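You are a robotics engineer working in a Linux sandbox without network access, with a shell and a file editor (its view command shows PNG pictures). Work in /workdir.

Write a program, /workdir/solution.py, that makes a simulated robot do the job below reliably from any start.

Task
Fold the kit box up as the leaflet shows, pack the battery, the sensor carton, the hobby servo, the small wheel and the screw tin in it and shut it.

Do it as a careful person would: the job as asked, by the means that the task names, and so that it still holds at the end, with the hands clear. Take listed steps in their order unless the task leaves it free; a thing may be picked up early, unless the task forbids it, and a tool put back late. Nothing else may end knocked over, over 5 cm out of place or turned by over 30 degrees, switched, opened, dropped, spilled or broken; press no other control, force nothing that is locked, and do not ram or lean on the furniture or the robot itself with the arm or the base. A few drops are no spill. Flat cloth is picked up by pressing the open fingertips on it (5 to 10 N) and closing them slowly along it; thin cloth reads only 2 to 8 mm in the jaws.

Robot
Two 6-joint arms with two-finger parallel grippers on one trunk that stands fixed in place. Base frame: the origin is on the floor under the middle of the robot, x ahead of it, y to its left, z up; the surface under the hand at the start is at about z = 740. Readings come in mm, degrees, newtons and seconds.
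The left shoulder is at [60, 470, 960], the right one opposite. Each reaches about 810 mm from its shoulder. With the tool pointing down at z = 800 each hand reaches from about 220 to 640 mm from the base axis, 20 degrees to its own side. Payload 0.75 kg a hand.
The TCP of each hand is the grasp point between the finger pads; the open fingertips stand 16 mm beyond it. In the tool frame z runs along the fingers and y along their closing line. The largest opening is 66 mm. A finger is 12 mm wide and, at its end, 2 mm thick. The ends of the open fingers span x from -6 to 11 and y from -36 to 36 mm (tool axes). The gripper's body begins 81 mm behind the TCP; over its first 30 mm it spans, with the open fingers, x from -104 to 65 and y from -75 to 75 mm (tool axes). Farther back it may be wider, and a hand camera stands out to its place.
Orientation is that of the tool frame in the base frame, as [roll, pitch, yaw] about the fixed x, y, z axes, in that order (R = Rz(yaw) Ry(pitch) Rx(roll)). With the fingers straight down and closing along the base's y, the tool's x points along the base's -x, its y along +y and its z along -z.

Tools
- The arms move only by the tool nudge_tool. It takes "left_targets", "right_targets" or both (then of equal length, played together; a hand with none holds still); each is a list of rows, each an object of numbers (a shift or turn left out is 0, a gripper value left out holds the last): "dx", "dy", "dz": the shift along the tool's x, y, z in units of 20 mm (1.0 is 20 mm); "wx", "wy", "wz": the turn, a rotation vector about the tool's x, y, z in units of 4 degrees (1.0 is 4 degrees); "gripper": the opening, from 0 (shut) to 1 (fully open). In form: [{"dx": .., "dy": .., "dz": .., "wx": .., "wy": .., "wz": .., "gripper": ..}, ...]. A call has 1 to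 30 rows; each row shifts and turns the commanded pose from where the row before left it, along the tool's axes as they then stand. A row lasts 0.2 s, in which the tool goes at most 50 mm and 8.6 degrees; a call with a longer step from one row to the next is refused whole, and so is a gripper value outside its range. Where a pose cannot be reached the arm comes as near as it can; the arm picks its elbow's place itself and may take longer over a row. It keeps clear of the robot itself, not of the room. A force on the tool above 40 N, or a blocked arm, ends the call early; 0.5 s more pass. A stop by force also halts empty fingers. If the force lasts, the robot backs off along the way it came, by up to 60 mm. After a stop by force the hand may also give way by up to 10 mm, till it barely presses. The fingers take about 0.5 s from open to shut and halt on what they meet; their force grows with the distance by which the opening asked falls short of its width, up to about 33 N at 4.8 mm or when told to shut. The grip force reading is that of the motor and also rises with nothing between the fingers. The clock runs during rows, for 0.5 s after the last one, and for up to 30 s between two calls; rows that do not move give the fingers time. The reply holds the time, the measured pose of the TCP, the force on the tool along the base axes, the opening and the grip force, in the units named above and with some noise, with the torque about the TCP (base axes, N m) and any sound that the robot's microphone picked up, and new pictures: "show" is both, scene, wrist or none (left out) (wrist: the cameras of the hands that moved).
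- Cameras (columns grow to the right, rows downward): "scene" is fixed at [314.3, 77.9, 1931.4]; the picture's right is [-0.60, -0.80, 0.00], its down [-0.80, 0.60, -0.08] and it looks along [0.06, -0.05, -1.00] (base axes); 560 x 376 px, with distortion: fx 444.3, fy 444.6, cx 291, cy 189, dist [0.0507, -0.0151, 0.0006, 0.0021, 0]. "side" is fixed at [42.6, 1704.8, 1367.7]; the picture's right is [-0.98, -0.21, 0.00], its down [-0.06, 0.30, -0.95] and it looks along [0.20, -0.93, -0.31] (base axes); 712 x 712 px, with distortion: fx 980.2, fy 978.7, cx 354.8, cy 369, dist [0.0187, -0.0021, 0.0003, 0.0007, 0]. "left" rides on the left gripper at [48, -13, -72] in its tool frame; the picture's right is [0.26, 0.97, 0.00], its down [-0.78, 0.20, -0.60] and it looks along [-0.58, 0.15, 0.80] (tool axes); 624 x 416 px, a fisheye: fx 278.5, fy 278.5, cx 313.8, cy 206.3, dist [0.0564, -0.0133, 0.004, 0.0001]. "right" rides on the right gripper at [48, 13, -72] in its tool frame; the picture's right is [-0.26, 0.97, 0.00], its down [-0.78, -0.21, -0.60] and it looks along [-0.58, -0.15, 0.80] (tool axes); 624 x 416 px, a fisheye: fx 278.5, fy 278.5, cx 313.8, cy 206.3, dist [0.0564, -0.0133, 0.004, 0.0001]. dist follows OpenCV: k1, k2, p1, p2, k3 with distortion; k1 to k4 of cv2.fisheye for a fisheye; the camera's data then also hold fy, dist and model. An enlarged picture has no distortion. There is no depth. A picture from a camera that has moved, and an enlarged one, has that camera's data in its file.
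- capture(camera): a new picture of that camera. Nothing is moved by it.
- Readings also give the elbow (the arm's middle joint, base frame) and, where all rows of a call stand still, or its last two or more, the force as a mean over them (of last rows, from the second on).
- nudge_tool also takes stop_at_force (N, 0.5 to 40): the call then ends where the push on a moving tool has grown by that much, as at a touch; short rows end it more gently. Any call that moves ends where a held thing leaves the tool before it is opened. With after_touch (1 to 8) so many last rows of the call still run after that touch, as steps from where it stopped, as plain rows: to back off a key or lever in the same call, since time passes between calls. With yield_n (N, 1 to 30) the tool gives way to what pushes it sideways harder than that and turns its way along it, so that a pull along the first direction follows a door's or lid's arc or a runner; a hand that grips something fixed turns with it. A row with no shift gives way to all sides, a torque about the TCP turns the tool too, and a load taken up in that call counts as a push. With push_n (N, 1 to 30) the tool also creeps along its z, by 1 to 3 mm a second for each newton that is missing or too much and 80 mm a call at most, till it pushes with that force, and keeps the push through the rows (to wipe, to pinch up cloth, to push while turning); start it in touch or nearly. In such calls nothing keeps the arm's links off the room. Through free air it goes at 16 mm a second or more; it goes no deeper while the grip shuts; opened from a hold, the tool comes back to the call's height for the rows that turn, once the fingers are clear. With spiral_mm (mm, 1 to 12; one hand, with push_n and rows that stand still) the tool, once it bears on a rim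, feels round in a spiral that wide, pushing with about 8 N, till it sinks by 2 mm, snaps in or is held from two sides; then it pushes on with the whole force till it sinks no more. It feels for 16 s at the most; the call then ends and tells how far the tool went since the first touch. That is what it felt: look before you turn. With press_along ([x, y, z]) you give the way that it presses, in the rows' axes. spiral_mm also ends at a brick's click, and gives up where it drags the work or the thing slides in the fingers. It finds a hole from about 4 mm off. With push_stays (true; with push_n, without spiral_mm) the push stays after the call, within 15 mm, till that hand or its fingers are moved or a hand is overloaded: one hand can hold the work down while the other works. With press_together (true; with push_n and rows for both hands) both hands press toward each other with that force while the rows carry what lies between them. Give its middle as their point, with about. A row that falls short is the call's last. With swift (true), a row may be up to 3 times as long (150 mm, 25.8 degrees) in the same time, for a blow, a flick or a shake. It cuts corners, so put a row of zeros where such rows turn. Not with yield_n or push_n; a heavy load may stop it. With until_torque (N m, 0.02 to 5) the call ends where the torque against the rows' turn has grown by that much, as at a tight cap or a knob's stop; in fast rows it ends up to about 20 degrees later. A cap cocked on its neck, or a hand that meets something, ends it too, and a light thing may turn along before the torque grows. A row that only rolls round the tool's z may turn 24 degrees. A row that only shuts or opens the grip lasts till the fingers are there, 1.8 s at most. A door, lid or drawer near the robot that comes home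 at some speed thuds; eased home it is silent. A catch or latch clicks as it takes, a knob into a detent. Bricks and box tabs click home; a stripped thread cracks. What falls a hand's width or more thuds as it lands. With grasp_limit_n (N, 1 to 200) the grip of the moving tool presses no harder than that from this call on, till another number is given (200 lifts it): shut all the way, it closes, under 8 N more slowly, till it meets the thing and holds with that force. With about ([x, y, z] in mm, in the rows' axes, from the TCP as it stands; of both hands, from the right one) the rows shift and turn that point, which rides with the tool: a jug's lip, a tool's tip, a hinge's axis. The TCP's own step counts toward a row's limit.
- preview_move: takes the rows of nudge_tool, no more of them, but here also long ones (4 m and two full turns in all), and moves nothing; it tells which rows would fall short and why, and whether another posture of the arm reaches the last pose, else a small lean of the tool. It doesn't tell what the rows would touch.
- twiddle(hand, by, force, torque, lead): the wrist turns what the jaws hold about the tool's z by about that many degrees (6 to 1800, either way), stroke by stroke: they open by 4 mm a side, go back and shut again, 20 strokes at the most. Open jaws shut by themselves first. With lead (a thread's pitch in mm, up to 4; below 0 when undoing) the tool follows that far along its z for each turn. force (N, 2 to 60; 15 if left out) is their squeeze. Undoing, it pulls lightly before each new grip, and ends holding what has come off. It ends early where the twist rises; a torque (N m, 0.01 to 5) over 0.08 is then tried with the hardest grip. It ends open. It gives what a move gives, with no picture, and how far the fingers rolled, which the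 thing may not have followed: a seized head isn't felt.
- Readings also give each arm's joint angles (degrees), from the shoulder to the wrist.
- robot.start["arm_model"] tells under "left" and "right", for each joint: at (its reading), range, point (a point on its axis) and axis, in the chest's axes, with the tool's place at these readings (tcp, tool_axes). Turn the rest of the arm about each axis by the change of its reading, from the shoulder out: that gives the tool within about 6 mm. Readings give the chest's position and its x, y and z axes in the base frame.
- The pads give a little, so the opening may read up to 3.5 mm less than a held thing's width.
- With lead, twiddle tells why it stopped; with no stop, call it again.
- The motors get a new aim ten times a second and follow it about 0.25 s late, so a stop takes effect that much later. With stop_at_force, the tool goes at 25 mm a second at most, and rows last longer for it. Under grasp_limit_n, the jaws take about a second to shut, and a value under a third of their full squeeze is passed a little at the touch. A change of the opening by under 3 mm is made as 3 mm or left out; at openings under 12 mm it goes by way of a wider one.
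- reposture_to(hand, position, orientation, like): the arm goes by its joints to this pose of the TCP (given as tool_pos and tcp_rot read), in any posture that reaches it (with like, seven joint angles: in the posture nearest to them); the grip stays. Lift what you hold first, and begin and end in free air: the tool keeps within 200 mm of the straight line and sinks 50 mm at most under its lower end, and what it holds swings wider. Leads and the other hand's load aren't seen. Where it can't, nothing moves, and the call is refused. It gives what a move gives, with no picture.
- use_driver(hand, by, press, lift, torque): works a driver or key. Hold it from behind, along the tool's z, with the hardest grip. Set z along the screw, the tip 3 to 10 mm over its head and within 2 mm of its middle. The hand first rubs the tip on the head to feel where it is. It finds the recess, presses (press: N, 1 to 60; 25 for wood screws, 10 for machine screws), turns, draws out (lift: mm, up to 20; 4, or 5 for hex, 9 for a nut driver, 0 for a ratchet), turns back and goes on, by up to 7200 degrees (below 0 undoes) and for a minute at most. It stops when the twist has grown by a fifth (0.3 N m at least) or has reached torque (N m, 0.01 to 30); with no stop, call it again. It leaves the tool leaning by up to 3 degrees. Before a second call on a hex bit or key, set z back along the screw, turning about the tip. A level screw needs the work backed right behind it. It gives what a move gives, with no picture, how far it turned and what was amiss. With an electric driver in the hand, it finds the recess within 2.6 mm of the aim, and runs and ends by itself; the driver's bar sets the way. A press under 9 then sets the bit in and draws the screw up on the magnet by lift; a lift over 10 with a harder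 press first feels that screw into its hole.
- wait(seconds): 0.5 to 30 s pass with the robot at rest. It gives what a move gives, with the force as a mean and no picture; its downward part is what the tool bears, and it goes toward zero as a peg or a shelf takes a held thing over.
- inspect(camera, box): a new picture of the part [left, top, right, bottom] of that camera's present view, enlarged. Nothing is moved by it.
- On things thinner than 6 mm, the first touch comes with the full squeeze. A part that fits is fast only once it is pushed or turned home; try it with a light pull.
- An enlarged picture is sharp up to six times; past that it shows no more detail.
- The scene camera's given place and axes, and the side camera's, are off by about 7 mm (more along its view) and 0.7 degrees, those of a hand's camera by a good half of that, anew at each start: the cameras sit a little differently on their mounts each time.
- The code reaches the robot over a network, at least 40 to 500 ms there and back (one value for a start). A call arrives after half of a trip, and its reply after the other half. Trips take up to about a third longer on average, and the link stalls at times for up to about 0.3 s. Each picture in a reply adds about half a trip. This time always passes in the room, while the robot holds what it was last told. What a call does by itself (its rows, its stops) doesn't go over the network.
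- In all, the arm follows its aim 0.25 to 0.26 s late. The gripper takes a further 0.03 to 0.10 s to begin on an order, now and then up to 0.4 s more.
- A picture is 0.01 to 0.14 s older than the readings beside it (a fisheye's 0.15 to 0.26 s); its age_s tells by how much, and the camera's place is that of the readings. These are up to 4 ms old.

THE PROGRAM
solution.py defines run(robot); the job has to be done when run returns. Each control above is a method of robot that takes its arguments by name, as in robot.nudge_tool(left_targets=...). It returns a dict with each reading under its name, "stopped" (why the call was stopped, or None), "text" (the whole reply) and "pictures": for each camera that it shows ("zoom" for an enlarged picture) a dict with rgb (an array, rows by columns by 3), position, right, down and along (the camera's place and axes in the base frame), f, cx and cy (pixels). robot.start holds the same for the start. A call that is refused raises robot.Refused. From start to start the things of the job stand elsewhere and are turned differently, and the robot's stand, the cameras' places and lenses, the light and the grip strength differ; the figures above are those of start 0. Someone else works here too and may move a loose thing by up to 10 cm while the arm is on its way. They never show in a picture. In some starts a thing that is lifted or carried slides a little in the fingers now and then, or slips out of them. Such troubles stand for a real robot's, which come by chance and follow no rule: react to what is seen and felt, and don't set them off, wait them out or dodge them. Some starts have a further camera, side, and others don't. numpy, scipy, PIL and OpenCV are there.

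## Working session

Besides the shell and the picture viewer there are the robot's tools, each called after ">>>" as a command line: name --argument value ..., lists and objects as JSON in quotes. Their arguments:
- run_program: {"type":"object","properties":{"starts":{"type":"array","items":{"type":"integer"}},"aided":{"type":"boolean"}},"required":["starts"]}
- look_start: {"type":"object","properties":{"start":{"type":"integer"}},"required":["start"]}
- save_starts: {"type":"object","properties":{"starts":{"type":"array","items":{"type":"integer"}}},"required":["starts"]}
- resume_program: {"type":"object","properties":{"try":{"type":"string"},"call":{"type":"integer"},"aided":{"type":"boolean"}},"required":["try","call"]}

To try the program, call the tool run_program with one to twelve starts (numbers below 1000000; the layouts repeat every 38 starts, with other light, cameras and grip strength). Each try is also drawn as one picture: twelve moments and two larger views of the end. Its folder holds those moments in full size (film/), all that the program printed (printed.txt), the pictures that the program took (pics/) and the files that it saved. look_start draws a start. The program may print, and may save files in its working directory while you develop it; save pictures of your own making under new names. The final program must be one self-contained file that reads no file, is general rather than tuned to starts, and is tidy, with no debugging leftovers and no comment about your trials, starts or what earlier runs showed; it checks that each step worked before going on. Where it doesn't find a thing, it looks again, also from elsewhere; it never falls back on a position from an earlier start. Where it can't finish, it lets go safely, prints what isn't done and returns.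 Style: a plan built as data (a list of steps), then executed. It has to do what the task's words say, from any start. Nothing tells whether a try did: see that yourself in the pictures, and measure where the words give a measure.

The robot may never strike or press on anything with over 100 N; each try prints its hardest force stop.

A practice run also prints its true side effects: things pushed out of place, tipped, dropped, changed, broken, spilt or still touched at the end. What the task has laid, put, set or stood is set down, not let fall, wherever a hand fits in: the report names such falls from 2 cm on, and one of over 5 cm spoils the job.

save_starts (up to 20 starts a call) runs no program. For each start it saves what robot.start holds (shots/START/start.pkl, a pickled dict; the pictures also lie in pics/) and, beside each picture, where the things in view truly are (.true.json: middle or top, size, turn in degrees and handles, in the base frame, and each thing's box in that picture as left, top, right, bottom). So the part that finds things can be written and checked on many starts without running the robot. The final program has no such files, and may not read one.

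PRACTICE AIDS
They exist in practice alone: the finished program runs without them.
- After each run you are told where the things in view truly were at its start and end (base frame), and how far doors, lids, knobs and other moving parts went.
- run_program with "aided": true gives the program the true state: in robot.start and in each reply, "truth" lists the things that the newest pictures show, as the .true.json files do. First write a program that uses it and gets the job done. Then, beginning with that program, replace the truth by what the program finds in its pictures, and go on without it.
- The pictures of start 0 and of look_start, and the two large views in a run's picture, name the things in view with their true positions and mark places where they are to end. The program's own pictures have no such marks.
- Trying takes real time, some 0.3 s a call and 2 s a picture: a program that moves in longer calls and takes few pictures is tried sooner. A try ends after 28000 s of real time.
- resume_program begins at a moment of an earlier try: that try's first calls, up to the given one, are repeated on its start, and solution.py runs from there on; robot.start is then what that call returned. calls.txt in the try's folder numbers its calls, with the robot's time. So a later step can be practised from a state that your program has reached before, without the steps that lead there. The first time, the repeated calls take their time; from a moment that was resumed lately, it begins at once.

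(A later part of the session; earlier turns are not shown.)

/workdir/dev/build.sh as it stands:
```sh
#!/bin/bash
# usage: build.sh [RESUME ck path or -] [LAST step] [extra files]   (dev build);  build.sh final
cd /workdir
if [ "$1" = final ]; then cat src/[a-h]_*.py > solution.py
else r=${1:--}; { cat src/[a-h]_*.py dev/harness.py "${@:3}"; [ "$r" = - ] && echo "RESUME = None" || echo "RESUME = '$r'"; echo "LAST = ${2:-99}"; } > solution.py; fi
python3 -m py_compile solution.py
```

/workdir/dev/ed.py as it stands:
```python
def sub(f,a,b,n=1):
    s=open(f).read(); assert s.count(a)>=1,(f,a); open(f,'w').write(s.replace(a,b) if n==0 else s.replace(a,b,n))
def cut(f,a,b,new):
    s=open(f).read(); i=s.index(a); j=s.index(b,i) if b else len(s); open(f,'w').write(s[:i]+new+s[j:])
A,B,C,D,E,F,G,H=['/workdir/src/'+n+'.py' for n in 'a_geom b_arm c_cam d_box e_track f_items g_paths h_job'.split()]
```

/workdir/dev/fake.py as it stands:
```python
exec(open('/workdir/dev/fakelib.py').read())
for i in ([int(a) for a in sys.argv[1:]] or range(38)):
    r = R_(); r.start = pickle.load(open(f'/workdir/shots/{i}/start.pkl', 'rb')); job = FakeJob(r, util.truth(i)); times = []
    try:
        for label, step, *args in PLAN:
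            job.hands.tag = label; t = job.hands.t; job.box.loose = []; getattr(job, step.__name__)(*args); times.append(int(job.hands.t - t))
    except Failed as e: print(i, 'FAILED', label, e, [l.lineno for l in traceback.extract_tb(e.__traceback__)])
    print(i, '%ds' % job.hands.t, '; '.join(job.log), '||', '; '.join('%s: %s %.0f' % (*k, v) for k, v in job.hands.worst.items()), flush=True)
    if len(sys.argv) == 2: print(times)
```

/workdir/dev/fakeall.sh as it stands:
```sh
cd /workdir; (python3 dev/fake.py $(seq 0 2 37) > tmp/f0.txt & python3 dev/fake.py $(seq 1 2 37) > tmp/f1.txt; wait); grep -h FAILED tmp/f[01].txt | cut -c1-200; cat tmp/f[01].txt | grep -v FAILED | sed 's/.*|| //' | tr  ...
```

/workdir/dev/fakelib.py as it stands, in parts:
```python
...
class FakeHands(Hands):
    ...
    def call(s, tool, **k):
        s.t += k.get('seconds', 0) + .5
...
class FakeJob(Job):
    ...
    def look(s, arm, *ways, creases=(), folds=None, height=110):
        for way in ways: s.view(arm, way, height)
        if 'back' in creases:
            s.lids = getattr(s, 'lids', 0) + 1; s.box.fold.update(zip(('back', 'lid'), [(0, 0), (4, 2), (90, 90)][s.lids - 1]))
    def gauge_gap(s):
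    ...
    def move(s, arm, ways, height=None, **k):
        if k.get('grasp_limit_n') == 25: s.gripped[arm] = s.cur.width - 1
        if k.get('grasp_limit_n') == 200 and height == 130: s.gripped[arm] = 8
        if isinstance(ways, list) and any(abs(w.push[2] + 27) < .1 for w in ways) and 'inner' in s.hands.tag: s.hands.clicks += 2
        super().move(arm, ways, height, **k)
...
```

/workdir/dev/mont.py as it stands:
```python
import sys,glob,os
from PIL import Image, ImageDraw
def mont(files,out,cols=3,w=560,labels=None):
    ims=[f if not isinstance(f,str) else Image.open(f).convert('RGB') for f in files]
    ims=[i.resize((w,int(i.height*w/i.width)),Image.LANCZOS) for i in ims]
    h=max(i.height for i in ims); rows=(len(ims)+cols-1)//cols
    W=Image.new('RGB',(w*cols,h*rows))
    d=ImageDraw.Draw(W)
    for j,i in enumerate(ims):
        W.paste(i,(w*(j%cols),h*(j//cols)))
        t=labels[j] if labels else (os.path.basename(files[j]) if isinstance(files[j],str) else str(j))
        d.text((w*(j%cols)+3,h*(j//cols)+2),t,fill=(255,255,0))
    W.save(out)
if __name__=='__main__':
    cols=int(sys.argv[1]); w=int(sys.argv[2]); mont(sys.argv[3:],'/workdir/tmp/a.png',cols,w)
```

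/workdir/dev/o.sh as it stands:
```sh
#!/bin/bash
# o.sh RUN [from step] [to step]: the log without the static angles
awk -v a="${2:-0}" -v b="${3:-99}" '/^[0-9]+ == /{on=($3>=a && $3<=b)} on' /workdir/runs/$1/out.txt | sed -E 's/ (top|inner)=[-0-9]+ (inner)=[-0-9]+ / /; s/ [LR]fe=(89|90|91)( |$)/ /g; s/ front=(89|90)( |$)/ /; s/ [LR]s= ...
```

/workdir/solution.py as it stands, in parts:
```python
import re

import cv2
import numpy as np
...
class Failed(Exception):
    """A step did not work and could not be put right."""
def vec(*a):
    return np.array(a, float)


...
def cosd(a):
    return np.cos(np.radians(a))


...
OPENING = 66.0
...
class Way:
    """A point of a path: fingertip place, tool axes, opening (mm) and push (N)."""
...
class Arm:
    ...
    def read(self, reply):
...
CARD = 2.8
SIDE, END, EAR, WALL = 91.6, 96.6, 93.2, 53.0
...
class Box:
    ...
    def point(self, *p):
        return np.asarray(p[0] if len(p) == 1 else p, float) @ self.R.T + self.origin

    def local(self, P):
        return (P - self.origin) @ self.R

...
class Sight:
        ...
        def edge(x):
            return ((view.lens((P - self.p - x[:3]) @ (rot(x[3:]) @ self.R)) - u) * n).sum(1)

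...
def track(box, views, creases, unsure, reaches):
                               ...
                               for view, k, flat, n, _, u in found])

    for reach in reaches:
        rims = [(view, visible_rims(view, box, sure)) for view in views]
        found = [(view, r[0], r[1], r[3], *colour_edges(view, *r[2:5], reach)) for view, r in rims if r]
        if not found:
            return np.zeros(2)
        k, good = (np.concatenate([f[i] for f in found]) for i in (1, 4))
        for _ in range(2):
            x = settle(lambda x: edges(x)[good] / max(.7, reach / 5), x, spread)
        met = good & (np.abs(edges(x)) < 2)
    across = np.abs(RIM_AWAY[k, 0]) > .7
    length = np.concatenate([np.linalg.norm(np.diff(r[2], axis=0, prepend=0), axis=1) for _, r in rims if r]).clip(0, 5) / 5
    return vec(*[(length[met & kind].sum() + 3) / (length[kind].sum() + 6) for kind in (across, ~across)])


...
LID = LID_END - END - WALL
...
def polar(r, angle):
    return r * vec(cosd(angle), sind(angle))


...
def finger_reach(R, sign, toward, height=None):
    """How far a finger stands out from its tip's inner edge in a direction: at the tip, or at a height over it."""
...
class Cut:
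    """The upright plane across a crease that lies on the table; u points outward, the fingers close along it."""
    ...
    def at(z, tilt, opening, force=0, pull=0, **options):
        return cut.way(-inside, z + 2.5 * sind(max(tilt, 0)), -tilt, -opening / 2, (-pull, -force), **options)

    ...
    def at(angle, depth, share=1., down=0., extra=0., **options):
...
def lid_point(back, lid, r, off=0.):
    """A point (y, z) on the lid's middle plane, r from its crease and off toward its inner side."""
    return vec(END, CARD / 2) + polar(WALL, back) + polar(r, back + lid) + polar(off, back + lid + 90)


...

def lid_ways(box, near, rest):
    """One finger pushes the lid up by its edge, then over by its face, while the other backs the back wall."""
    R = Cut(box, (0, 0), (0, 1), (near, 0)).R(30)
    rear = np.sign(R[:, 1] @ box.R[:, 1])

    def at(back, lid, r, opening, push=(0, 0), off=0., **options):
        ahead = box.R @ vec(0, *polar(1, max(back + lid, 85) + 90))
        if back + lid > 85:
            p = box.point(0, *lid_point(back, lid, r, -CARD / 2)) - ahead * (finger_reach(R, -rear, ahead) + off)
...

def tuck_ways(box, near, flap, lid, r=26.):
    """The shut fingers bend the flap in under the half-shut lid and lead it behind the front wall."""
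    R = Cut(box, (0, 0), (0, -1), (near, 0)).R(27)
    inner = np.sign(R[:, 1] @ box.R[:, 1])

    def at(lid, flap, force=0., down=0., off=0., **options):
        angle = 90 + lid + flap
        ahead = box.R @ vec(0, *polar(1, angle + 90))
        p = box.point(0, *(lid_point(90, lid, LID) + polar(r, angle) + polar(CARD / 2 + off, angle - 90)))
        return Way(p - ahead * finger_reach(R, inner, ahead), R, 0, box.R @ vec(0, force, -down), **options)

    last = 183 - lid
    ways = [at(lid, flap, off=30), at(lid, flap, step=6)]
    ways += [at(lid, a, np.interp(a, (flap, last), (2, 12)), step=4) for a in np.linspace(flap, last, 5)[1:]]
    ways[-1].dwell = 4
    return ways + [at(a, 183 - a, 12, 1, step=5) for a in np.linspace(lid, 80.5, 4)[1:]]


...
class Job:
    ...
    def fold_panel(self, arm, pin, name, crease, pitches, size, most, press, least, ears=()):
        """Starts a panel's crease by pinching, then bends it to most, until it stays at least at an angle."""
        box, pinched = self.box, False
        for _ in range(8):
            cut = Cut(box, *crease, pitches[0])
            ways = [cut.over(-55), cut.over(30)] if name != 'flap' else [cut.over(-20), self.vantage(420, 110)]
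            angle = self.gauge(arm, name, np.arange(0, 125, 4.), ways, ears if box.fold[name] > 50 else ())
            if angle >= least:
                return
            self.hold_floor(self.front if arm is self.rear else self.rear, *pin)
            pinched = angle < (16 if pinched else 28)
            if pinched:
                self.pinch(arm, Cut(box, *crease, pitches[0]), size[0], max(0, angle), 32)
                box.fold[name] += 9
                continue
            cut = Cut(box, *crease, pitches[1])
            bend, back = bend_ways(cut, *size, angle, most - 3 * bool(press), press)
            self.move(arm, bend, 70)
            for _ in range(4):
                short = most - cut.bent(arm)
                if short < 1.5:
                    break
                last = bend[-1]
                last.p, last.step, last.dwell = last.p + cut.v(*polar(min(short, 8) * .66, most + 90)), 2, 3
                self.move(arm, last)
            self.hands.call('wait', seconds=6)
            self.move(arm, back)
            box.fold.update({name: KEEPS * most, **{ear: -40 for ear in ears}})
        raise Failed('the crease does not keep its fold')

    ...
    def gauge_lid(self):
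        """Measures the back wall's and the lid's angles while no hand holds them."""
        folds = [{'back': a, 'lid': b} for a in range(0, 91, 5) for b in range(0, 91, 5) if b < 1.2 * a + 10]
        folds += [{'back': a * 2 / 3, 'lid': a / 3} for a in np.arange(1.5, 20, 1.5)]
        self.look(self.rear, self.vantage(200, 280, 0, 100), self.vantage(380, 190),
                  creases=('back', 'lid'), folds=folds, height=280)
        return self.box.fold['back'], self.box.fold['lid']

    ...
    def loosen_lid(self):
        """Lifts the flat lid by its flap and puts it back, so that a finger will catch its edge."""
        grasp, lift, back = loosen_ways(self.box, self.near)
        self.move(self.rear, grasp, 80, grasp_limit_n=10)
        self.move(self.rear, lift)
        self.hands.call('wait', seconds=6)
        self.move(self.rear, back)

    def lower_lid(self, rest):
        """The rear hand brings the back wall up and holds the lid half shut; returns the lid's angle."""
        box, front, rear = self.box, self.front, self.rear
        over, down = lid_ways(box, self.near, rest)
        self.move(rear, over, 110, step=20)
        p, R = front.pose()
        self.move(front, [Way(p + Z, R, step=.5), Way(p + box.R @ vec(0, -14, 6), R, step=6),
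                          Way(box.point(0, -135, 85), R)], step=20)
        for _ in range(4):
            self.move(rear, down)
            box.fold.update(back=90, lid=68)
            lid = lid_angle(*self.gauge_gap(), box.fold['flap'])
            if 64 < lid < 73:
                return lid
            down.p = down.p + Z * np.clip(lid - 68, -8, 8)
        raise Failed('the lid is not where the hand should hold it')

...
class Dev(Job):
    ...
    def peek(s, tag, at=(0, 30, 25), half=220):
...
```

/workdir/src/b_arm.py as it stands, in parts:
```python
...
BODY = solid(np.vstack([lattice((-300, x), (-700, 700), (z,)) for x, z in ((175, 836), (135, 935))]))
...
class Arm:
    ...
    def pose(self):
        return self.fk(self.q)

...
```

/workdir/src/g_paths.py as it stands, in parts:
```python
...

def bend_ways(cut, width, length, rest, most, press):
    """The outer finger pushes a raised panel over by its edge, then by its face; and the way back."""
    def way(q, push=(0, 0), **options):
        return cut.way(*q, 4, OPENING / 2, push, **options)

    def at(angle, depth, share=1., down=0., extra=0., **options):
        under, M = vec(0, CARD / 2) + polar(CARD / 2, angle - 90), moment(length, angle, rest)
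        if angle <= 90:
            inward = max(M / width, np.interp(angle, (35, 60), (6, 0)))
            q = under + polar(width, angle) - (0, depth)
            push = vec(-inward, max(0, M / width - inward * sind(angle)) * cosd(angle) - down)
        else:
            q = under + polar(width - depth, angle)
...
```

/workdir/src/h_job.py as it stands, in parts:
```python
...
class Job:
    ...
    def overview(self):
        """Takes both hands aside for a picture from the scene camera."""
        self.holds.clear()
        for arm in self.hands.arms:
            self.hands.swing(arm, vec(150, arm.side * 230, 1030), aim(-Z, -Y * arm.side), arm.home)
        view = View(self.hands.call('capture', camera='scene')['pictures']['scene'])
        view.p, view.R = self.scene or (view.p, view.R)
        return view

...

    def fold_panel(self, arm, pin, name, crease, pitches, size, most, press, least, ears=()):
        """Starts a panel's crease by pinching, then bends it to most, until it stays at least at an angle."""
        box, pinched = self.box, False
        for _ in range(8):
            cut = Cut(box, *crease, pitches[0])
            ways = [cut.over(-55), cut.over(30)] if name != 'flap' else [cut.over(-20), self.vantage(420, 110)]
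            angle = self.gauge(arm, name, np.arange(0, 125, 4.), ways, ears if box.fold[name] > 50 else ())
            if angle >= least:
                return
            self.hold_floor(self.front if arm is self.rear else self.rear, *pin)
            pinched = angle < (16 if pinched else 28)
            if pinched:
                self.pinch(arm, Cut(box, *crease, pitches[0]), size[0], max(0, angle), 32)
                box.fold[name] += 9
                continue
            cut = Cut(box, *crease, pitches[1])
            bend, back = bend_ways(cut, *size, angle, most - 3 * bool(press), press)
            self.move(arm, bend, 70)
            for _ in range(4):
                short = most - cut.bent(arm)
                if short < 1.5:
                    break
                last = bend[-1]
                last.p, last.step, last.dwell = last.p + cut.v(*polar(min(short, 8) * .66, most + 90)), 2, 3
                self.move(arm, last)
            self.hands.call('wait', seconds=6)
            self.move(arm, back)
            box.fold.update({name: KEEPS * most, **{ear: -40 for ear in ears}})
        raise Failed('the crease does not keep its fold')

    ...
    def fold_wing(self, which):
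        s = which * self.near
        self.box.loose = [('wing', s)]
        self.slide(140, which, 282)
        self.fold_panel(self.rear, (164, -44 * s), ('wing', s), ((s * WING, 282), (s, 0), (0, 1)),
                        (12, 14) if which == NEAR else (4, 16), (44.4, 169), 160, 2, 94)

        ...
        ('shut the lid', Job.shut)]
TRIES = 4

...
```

```bash
cd /workdir && dev/o.sh 078_start6 | sed -n '1,40p' | cut -c1-170; python3 dev/mont.py 4 470 $(ls runs/078_start6/p*_a.jpg | tail -8)
```

```text
302 == 20 shut the lid t=966
304 look l [404.1 24.3 178.1] err [7.1 0.3 1.1] share 0.67/1 | 
306 miss [0.5 0.3 2.2] l [1 -89 60] F[2 -3 34] w0 | r [103 198 277] F[-2 -3 1] w57
307,308 look r [403.9 24.2 178.1] err [6.9 0.2 1.1] share 0.76/2 s246 back=1(?) lid=-1(?) | flap=68 Rbe=90 Lbe=89
309 miss [0.5 -1.6 -1.6] l [0 -89 60] F[1 -1 32] w0 | r [0 331 22] F[-1 -1 1] w2
313,314 look r [404. 23.7 178.3] err [6. -0.3 1.3] share 0.76/2 s232 back=11(?) lid=1(?) | flap=66 Rbe=90 Lbe=89
316 miss [-2. -1.1 0.5] l [0 -90 60] F[-1 0 27] w0 | r [-2 210 171] F[2 2 2] w50
316 a l [0 -90 60] F[-1 0 27] w0 | r [-2 210 171] F[2 2 2] w50
317 peek a lid=41 flap=66 Rw=96 Lw=101
318 miss [-0.7 -1.7 0.4] l [0 -90 60] F[-3 1 26] w0 | r [-1 190 171] F[3 3 1] w61
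319 peek a lid=45 flap=66 Rw=96 Lw=101
320 miss [0.1 -2.3 1.5] l [0 -90 60] F[-3 1 27] w0 | r [0 166 171] F[2 3 0] w66
321 peek a lid=50 flap=66 Rw=96 Lw=101
322 miss [-0.1 -2.7 0.2] l [0 -90 60] F[-2 1 28] w0 | r [0 142 166] F[3 3 1] w66
323 peek a lid=58 flap=66 Rw=96 Lw=101
324 miss [1.8 -2.1 2.4] l [0 -90 60] F[-2 0 28] w0 | r [2 115 129] F[3 4 2] w66
325 peek a lid=74 flap=66 Rw=96 Lw=101
326 miss [-1.8 -1.8 5.6] l [0 -90 60] F[-4 1 26] w0 | r [-2 109 93] F[0 3 7] w66
327 peek a back=44 lid=83 Rw=117 Lw=117
328 miss [-2. -4.5 4.9] l [0 -90 60] F[-2 -1 28] w0 | r [-2 95 88] F[1 4 4] w66
329 peek a back=50 lid=84 Rw=128 Lw=120
330 miss [-1.5 -3.7 4.1] l [0 -90 60] F[-3 2 27] w0 | r [-2 85 82] F[1 3 4] w66
331 peek a back=54 lid=88 Rw=138 Lw=120
332 miss [-1.7 -0.5 4.2] l [0 -90 60] F[-2 -1 27] w0 | r [-2 78 73] F[6 9 11] w66
333 peek a back=55 lid=95 flap=66 Rw=145 
333 TROUBLE end ['shut', 'lower_lid']
333 at l [0 -90 60] F[-2 -1 27] w0 | r [-2 78 73] F[6 9 11] w66
334 peek trouble back=55 lid=95 flap=66 Rw=145 
336 GAVE UP shut the lid
```

View /workdir/tmp/a.png

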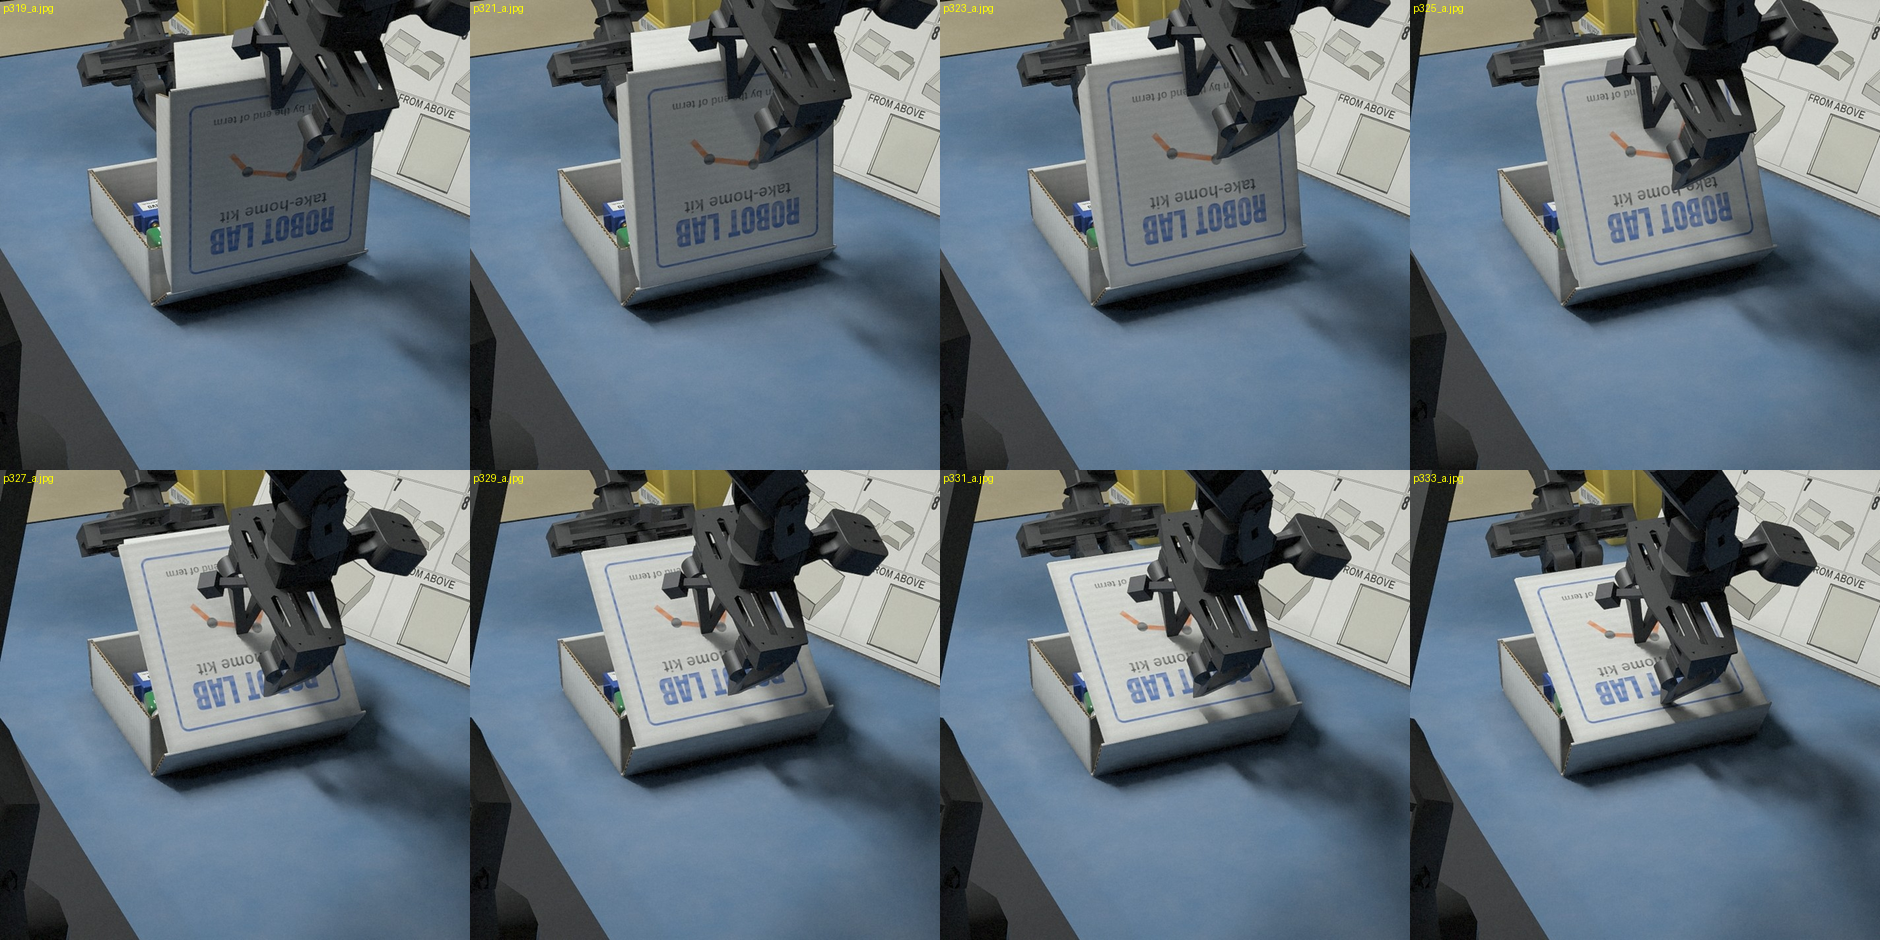

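```bash
cd /workdir && python3 - <<'E'
exec(open('/workdir/dev/ed.py').read())
cut(G,"def lid_ways(box, near, rest):","def tuck_ways",'''def lid_way(box, near, back, lid, r, opening=0, push=(0, 0), off=0., **options):
    """The leading fingertip lies on the lid r from its crease; or, while the lid overhangs, its flank on the edge."""
    R = Cut(box, (0, 0), (0, 1), (near, 0)).R(30)
    rear = np.sign(R[:, 1] @ box.R[:, 1])
    ahead = box.R @ vec(0, *polar(1, max(back + lid, 85) + 90))
    if back + lid > 85 or opening:
        p = box.point(0, *lid_point(back, lid, r, -CARD / 2)) - ahead * (finger_reach(R, -rear, ahead) + off)
    else:
        p = box.point(0, *lid_point(back, lid, LID + 1, -CARD / 2)) - Z * (LID - r)
        p = p - ahead * (finger_reach(R, -rear, ahead, LID - r) + off)
    if lid > 60:
        opening = min(opening, (END + 2.5 - box.local(p)[1]) / cosd(30))
    return Way(p + R[:, 1] * rear * opening / 2, R, opening, box.R @ vec(0, *push), **options)


def lift_ways(at, rest):
    """The shut fingers push the lid up by its edge, on the widest arc, so that the back wall rises first; and back."""
    r = LID - min(25, lid_point(*rest, LID)[1] - 9)
    first = at(*rest, r, off=32)
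    up = [Way(first.p + Z * 90, first.R, 0), first, at(*rest, r, off=16, step=6),
          at(*rest, r, 0, (-3, 0), off=5, step=3, dwell=2)]
    for angle in np.linspace(sum(rest), 90, 13)[1:]:
        push = np.interp(angle, (30, 60), (-3, -1.5)), np.interp(angle, (10, 30), (.7, 0))
        up.append(at(angle * .85, angle * .15, r, 0, push, max(0, 6 - angle / 4), step=8 if angle < 20 else 16))
    up += [at(back, lid, r, 0, polar(1.5, back + lid + 90), step=12) for back, lid in ((86, 16), (90, 26), (90, 40), (90, 50))]
    return up, [at(75, 42, r, step=16), at(60, 32, r, step=16), at(60, 32, r, off=60)]


def lower_ways(at, rest):
    """One finger pushes the standing lid over, low down, till the other backs the back wall; and a little farther."""
    first = at(*rest, 45, OPENING, off=25 + max(0, LID * cosd(sum(rest))))
    over = [Way(first.p + Z * 150, first.R, OPENING), first, at(*rest, 45, OPENING, (-1, 0), step=10),
            at(90, max(32, rest[1]), 45, OPENING, (-4.5, 0), step=6, dwell=3)]
    down = [at(90, lid, r, OPENING, polar(3.8, 180 + lid) - (1, 0), step=4) for lid, r in ((45, 52), (58, 56), (68, 57))]
    return over + down[:2], down[2]


''')
sub(A,"import re\n","import re\nfrom functools import partial\n")
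sub(H,"""    def lower_lid(self, rest):""","""    def lift_lid(self, rest):
        \"\"\"Bends the back wall up and the lid over, so that they stay standing.\"\"\"
        up, back = lift_ways(partial(lid_way, self.box, self.near), rest)
        self.move(self.rear, up, 110, step=20)
        self.hands.call('wait', seconds=6)
        self.move(self.rear, back, step=20)

    def lower_lid(self, rest):""")
sub(H,"""        over, down = lid_ways(box, self.near, rest)
        self.move(rear, over, 110, step=20)""","""        over, down = lower_ways(partial(lid_way, box, self.near), rest)
        self.move(rear, over, 250, step=20)""")
sub(H,"""        for _ in range(2):
            if sum(rest) < 3:
                self.loosen_lid()
                rest = self.gauge_lid()
        if sum(rest) < 168:""","""        for _ in range(4):
            if sum(rest) > 60:
                break
            self.loosen_lid() if sum(rest) < 3 else self.lift_lid(rest)
            rest = self.gauge_lid()
        else:
            raise Failed('the lid does not stay up')
        if sum(rest) < 168:""")
E
cat > dev/x10.py <<'E'
def lift_lid(s, rest):
    up, back = lift_ways(partial(lid_way, s.box, s.near), rest)
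    s.move(s.rear, up[:-10], 110, step=20); s.peek('a')
    for a, b in ((-10, -7), (-7, -4), (-4, -2), (-2, None)):
        s.move(s.rear, up[a:b], step=20); s.peek('a')
    s.hands.call('wait', seconds=6); s.move(s.rear, back, step=20); s.peek('a')
def lower_lid(s, rest):
    over, down = lower_ways(partial(lid_way, s.box, s.near), rest)
    s.move(s.rear, over[:2], 250, step=20); s.peek('a')
    for w in over[2:] + [down]:
        s.move(s.rear, w, step=20); s.peek('a')
    raise Failed('end')
Dev.lower_lid = lower_lid; Dev.lift_lid = lift_lid
E
sed -i 's/\[(0, 0), (4, 2), (90, 90)\]/[(0, 0), (9, 3), (50, 28), (90, 90)]/' dev/fakelib.py; python3 dev/fake.py 6 16 27 15 | sed 's/^\([0-9]* [0-9]*s\).*||/\1/'
dev/build.sh 076_start6/ck_302.pkl 99 dev/x10.py; sed -i 's/^TRIES = 4/TRIES = 1/' solution.py
```

```text
6 1027s fold up the far side: gap 13; fold down the inner wall: gap 10; fold up the far wing: gap 14
16 885s fold up the far side: gap 13; fold down the inner wall: gap 10; fold up the far wing: gap 14
27 886s fold up the far side: gap 13; fold down the inner wall: gap 11; fold up the far wing: gap 14
15 1018s fold up the far side: gap 13; fold down the inner wall: gap 10; fold up the far wing: gap 14
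```

>>> resume_program --try "076_start6" --call 302 --aided true

```text
start 6: the program ran to its end; ended at 1077 s after 43 calls; force stops 0; side effects: kit box lid is still touched; picture: runs/079_start6/film.png
truly, at the start (base frame, mm): kit box middle [407.0, 153.0, 741.0], turned -166.0 degrees; battery middle [252.0, 477.0, 749.0], turned -61.0 degrees; kit box inside top [407.0, 152.0, 743.0], turned -166.0 degrees; sensor carton middle [481.0, 454.0, 750.0], turned 81.0 degrees; hobby servo middle [307.0, 605.0, 750.0], turned -71.0 degrees; small wheel middle [272.0, -225.0, 750.0], turned -156.0 degrees; screw tin middle [451.0, -281.0, 750.0], turned 73.0 degrees; kit box inner wall middle [363.0, 331.0, 741.0], turned to -0.0 degrees (shut 90.0, open 0.0); kit box wall top middle [370.0, 302.0, 741.0], turned to -0.0 degrees (shut 90.0, open 0.0); kit box front wall middle [377.0, 273.0, 741.0], turned to -0.0 degrees (shut 90.0, open 0.0); kit box left front ear middle [492.0, 301.0, 741.0], turned to -0.0 degrees (shut 90.0, open 0.0); kit box right front ear middle [263.0, 244.0, 741.0], turned to -0.0 degrees (shut 90.0, open 0.0); kit box left side middle [522.0, 182.0, 741.0], turned to 0.0 degrees (shut 90.0, open 0.0); kit box right side middle [292.0, 125.0, 741.0], turned to 0.0 degrees (shut 90.0, open 0.0); kit box lid flap middle [492.0, -191.0, 741.0], turned to 0.0 degrees (shut 90.0, open 0.0)
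truly, at the end (base frame, mm): kit box middle [403.0, 31.0, 741.0], turned 178.0 degrees; battery middle [374.0, 28.0, 752.0], turned -2.0 degrees; kit box inside top [403.0, 30.0, 743.0], turned 178.0 degrees; sensor carton middle [441.0, 75.0, 753.0], turned -92.0 degrees; hobby servo middle [367.0, 83.0, 753.0], turned 178.0 degrees; small wheel middle [431.0, -23.0, 753.0], turned -116.0 degrees; screw tin middle [362.0, -25.0, 753.0], turned 146.0 degrees; kit box lid middle [401.0, -37.0, 873.0], turned to 44.2 degrees (shut 90.0, open 0.0); kit box right lid wing middle [316.0, -14.0, 866.0], turned to 95.7 degrees (shut 90.0, open 0.0); kit box lid flap middle [403.0, 21.0, 970.0], turned to 13.3 degrees (shut 90.0, open 0.0); kit box left lid wing middle [484.0, -20.0, 867.0], turned to 101.0 degrees (shut 90.0, open 0.0); kit box wall top middle [406.0, 125.0, 794.0], turned to 91.8 degrees (shut 90.0, open 0.0); kit box front wall middle [406.0, 128.0, 768.0], turned to 89.5 degrees (shut 90.0, open 0.0); kit box inner wall middle [406.0, 121.0, 768.0], turned to 87.4 degrees (shut 90.0, open 0.0); kit box back wall middle [399.0, -73.0, 767.0], turned to 74.1 degrees (shut 90.0, open 0.0); kit box right back ear middle [338.0, -59.0, 768.0], turned to 91.5 degrees (shut 90.0, open 0.0)
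truly, parts that move: kit box inner wall turns from 90 (shut) to 0 (open) degrees: -0 at the start, -0 to 96.3 on the way, 87.4 at the end; kit box wall top turns from 90 (shut) to 0 (open) degrees: -0 at the start, -0 to 91.8 on the way, 91.8 at the end; kit box front wall turns from 90 (shut) to 0 (open) degrees: -0 at the start, -0 to 90.5 on the way, 89.5 at the end; kit box left front ear turns from 90 (shut) to 0 (open) degrees: -0 at the start, -0 to -0 on the way, -0 at the end; kit box right front ear turns from 90 (shut) to 0 (open) degrees: -0 at the start, -0 to 90.1 on the way, 90.1 at the end; kit box left side turns from 90 (shut) to 0 (open) degrees: 0 at the start, 0 to 91.3 on the way, 91.3 at the end; kit box right side turns from 90 (shut) to 0 (open) degrees: 0 at the start, 0 to 90.3 on the way, 90.2 at the end; kit box lid flap turns from 90 (shut) to 0 (open) degrees: 0 at the start, -9 to 88.9 on the way, 13.3 at the end
Trouble trying to shut the lid: end
```

```bash
cd /workdir && R=$(ls runs | tail -1); dev/o.sh $R | sed -n '7,60p' | cut -c1-170; python3 dev/mont.py 6 320 $(ls runs/$R/p*_a.jpg)
```

```text
316 miss [2. -2.3 -0.6] l [2 -89 60] F[0 0 28] w0 | r [2 251 154] F[0 1 -2] w0
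317 peek a lid=20 flap=66 Rw=96 Lw=101
318 miss [2. -0. 0.8] l [2 -89 60] F[-3 -1 28] w0 | r [2 187 196] F[2 3 0] w0
319 peek a lid=25 flap=66 Rw=96 Lw=101
320 miss [0.7 -2.7 1.3] l [2 -89 60] F[-3 1 28] w0 | r [1 110 212] F[3 2 0] w0
321 peek a lid=25 flap=66 Rw=96 Lw=101
322 miss [1.7 -1.2 0.2] l [2 -89 60] F[-3 1 28] w0 | r [2 29 198] F[3 4 0] w0
323 peek a lid=25 flap=66 Rw=96 Lw=101
324 miss [1.1 -0.6 1. ] l [2 -89 60] F[-3 1 27] w0 | r [1 -24 158] F[2 4 1] w0
325 peek a lid=48 flap=66 Rw=96 Lw=101
328 peek a lid=26 flap=66 Rw=96 Lw=101
329,330 look r [404.8 20.5 178.1] err [6.8 -3.5 1.1] share 0.71/2 s203 back=48(43) lid=19(24) | back=43 lid=24 flap=66 Rbe=90 Rw=96 Lbe=90
332 peek a back=43 lid=24 Rw=96 Lw=101
333 miss [0.8 -2.9 1.6] l [3 -93 60] F[-3 2 26] w0 | r [1 179 66] F[2 2 1] w65
334 peek a back=51 lid=25 Rbe=90 Rw=96 Lbe=90 Lw=101
335 miss [5.3 -6.8 1.9] l [3 -93 60] F[-4 1 22] w0 | r [5 97 79] F[2 3 1] w65
336 peek a back=89 lid=32 Rbe=90 Rw=96 Lbe=90 Lw=101
337 miss [7.1 -5.6 -0.9] l [3 -93 60] F[-4 2 25] w0 | r [7 84 75] F[3 3 1] w65
338 peek a back=90 lid=44 flap=66 Rbe=90 Rw=96 Lbe=90
339 miss [6.3 -2.9 -2.4] l [3 -93 60] F[-7 2 24] w0 | r [6 76 66] F[4 4 2] w65
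340 peek a back=90 lid=58 flap=66 Rbe=90 Rw=96 Lbe=90
341 miss [5.3 -0.7 0.3] l [2 -93 60] F[-6 2 25] w0 | r [5 71 62] F[8 11 8] w65
342 peek a back=90 lid=64 flap=66 Rbe=91 Rw=96 Lbe=91
342 TROUBLE end ['shut', 'lower_lid']
342 at l [2 -93 60] F[-6 2 25] w0 | r [5 71 62] F[8 11 8] w65
343 peek trouble back=90 lid=64 flap=66 Rbe=91 Rw=96 Lbe=91
345 GAVE UP shut the lid
```

View /workdir/tmp/a.png

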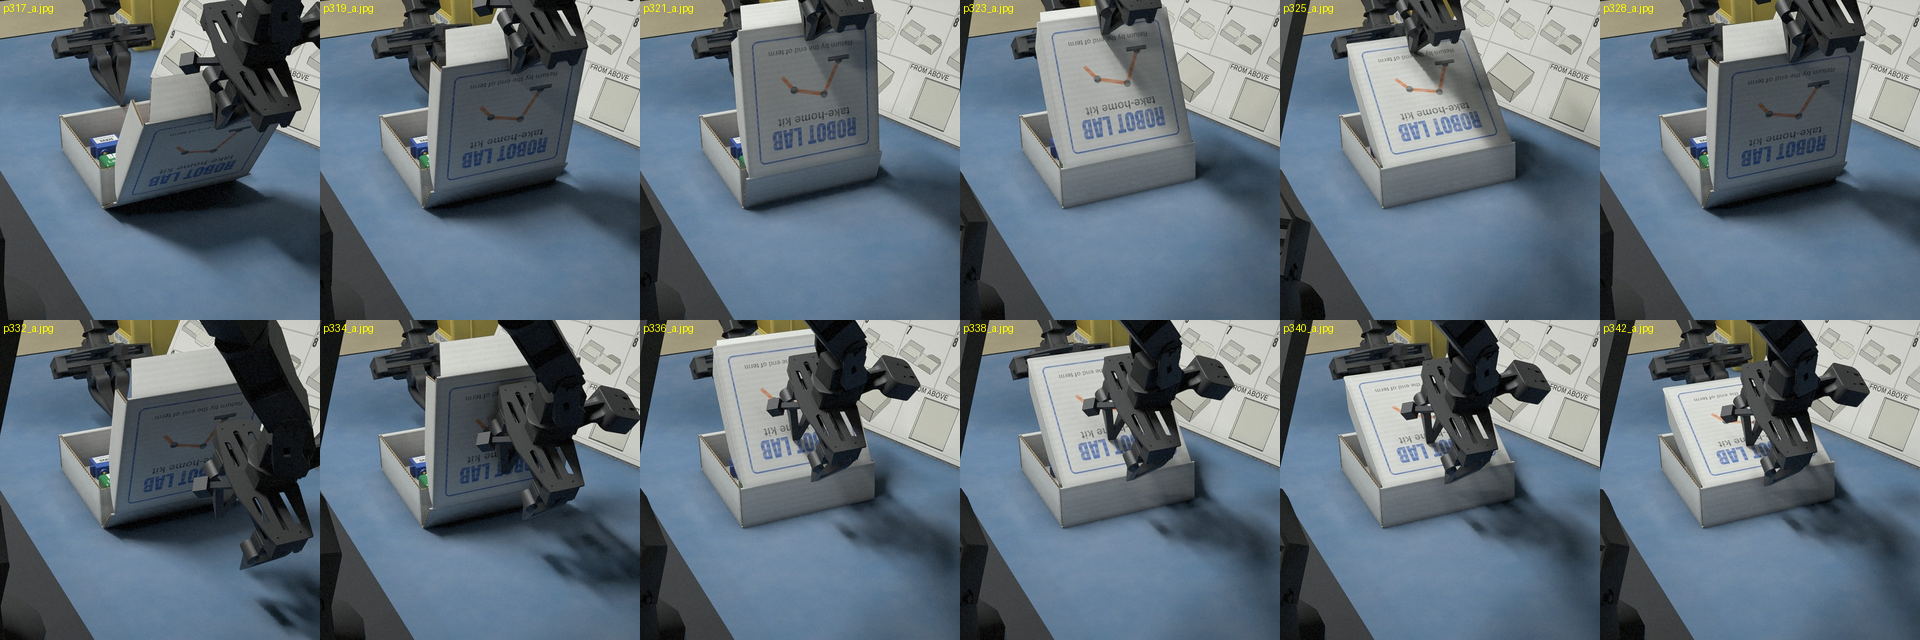

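```bash
cd /workdir && python3 - <<'E'
exec(open('/workdir/dev/ed.py').read())
sub(G,"((86, 16), (90, 26), (90, 40), (90, 50))]\n    return up, [at(75, 42, r, step=16), at(60, 32, r, step=16), at(60, 32, r, off=60)]","((86, 16), (90, 26), (90, 40), (90, 55))]\n    return up, [at(75, 45, r, step=16), at(60, 35, r, step=16), at(60, 35, r, off=65)]")
sub(H,"""        for arm in self.hands.arms:
            for _ in range(2):
                p, R = arm.pose()""","""        for arm in (self.rear, self.front):
            for _ in range(2):
                p, R = arm.pose()""")
E
dev/o.sh 076_start45 12 12 | cut -c1-190; dev/o.sh 076_start10 12 12 | cut -c1-190
```

```text
161 == 12 fold up the far wing t=597
162 look r [403.6 124. 181.7] err [6.6 -1. -0.3] share 0.82/1 | 
163 miss [0.2 0.2 0.4] l [0 -30 5] F[2 -2 17] w0 | r [3 249 148] F[2 1 -1] w66
164 miss [2. 1.5 0.1] l [0 -30 5] F[1 -2 14] w0 | r [2 283 3] F[3 4 19] w0
166 look r [365.8 137.9 180.5] err [3.8 0.9 -0.5] share 0.82/1 | 
167 miss [1.7 0.3 0.6] l [2 -30 5] F[5 -4 19] w0 | r [14 248 149] F[0 0 0] w66
168 miss [3.6 1.5 0.3] l [1 -30 5] F[3 -4 18] w0 | r [4 283 4] F[3 5 20] w0
170 look r [360.3 140.5 180. ] err [4.3 2.5 -1. ] share 0.79/1 | 
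171,172 look r [361.9 138.6 180.4] err [5.9 0.6 -0.6] share 0.76/2 s65 Lw=2(0) | Rbe=94 
173 miss [1. 2.5 1.9] l [45 171 7] F[6 -12 28] w0 | r [-116 301 105] F[0 -1 1] w66
174 miss [3.1 1.1 -0.4] l [45 171 7] F[3 -7 26] w0 | r [-105 283 2] F[2 2 28] w59
175 miss [1. -1.7 -0.4] l [45 172 7] F[5 -10 28] w0 | r [-107 280 45] F[3 2 1] w59
176,177 look r [364.7 134.8 179.2] err [4.7 -0.2 0.2] share 0.93/2 s65 Lw=17(17) | Rbe=94 Rw=97 Lbe=91 Lw=17
179 miss [-12.4 4.9 0.5] l [45 174 7] F[2 -4 27] w0 | r [-39 287 18] F[-7 -2 11] w66
180 miss [-17. 6.8 1.4] l [45 174 7] F[5 -10 27] w0 | r [-42 289 14] F[-11 -1 12] w66
181 miss [-18.2 15.6 -3.9] l [46 176 7] F[6 -9 27] w0 | r [-41 298 4] F[-10 2 8] w66
182 miss [-20.1 15.4 0.8] l [46 176 7] F[6 -11 29] w0 | r [-41 298 4] F[-9 3 13] w66
183 miss [-22. 15.3 5.5] l [46 176 7] F[6 -12 29] w0 | r [-41 298 3] F[-4 7 26] w66
186,187 look r [385. 118.8 171.3] err [5. -1.2 0.3] share 0.90/18 s45 Lw=63(63) | Rbe=94 Rw=97 Lbe=91 Lw=63
188 miss [1.5 1.6 -6.3] l [43 171 7] F[5 -8 30] w0 | r [-25 284 11] F[-1 -2 5] w66
191,192 look r [384.8 116.8 171. ] err [3.8 -1.2 -0. ] share 0.95/2 s68 Lw=103(102) | Rbe=94 Rw=97 Lbe=91 Lw=102
146 == 12 fold up the far wing t=494
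147,148 look r [403.4 127.2 181.3] err [8.4 0.2 0.3] share 0.94/2 s63 Lw=1(0) | Rbe=92 Rw=96 Lbe=87
149 miss [1. 2.9 0.7] l [45 171 6] F[5 -7 29] w0 | r [-113 304 107] F[3 2 0] w66
150 miss [4.3 1. -0.4] l [45 171 6] F[1 -1 22] w0 | r [-104 283 2] F[-3 -1 24] w60
152 miss [2.6 -0.2 1.4] l [45 172 6] F[4 -7 26] w0 | r [-106 282 47] F[2 2 1] w60
153,154 look r [403.3 125.5 180.9] err [7.3 -0.5 -0.1] share 0.72/2 s64 Lw=17(16) | Rbe=92 Rw=96 Lbe=87 Lw=16
156 miss [-3.4 6.7 -1.6] l [45 173 6] F[1 -3 25] w0 | r [-30 289 16] F[-5 0 8] w66
157 miss [-2. 6.2 -3. ] l [45 173 6] F[4 -7 25] w0 | r [-28 289 12] F[0 2 8] w66
160,161 look r [412.7 119.9 177.4] err [7.7 -0.1 0.4] share 0.70/18 s62 Lw=97(96) | Rbe=92 Rw=96 Lbe=87 Lw=96
```

```bash
cd /workdir && python3 - <<'E'
exec(open('/workdir/dev/ed.py').read())
sub(G,'''def bend_ways(cut, width, length, rest, most, press):
    """The outer finger pushes a raised panel over by its edge, then by its face; and the way back."""
    def way(q, push=(0, 0), **options):
        return cut.way(*q, 4, OPENING / 2, push, **options)
''','''def bend_ways(cut, width, length, rest, most, press, drag):
    """The outer finger pushes a raised panel over by its edge, then by its face; and the way back.

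    It also drags along the crease, by a share of its push, lest the box turn about the hand that pins it."""
    def way(q, push=(0, 0), **options):
        way = cut.way(*q, 4, OPENING / 2, push, **options)
        way.push += cut.camera * drag * min(0, push[0])
        return way
''')
sub(H,"def fold_panel(self, arm, pin, name, crease, pitches, size, most, press, least, ears=()):","def fold_panel(self, arm, pin, name, crease, pitches, size, most, press, least, ears=(), drag=0.):")
sub(H,"most - 3 * bool(press), press)","most - 3 * bool(press), press, drag)")
sub(H,"(44.4, 169), 160, 2, 94)","(44.4, 169), 160, 2, 94, drag=.45)")
E
bash dev/fakeall.sh; dev/build.sh
```

```text
     37 fold down the inner wall: gap 10
      1 fold down the inner wall: gap 11
     38 fold up the far side: gap 13
     38 fold up the far wing: gap 14
moves 68
```

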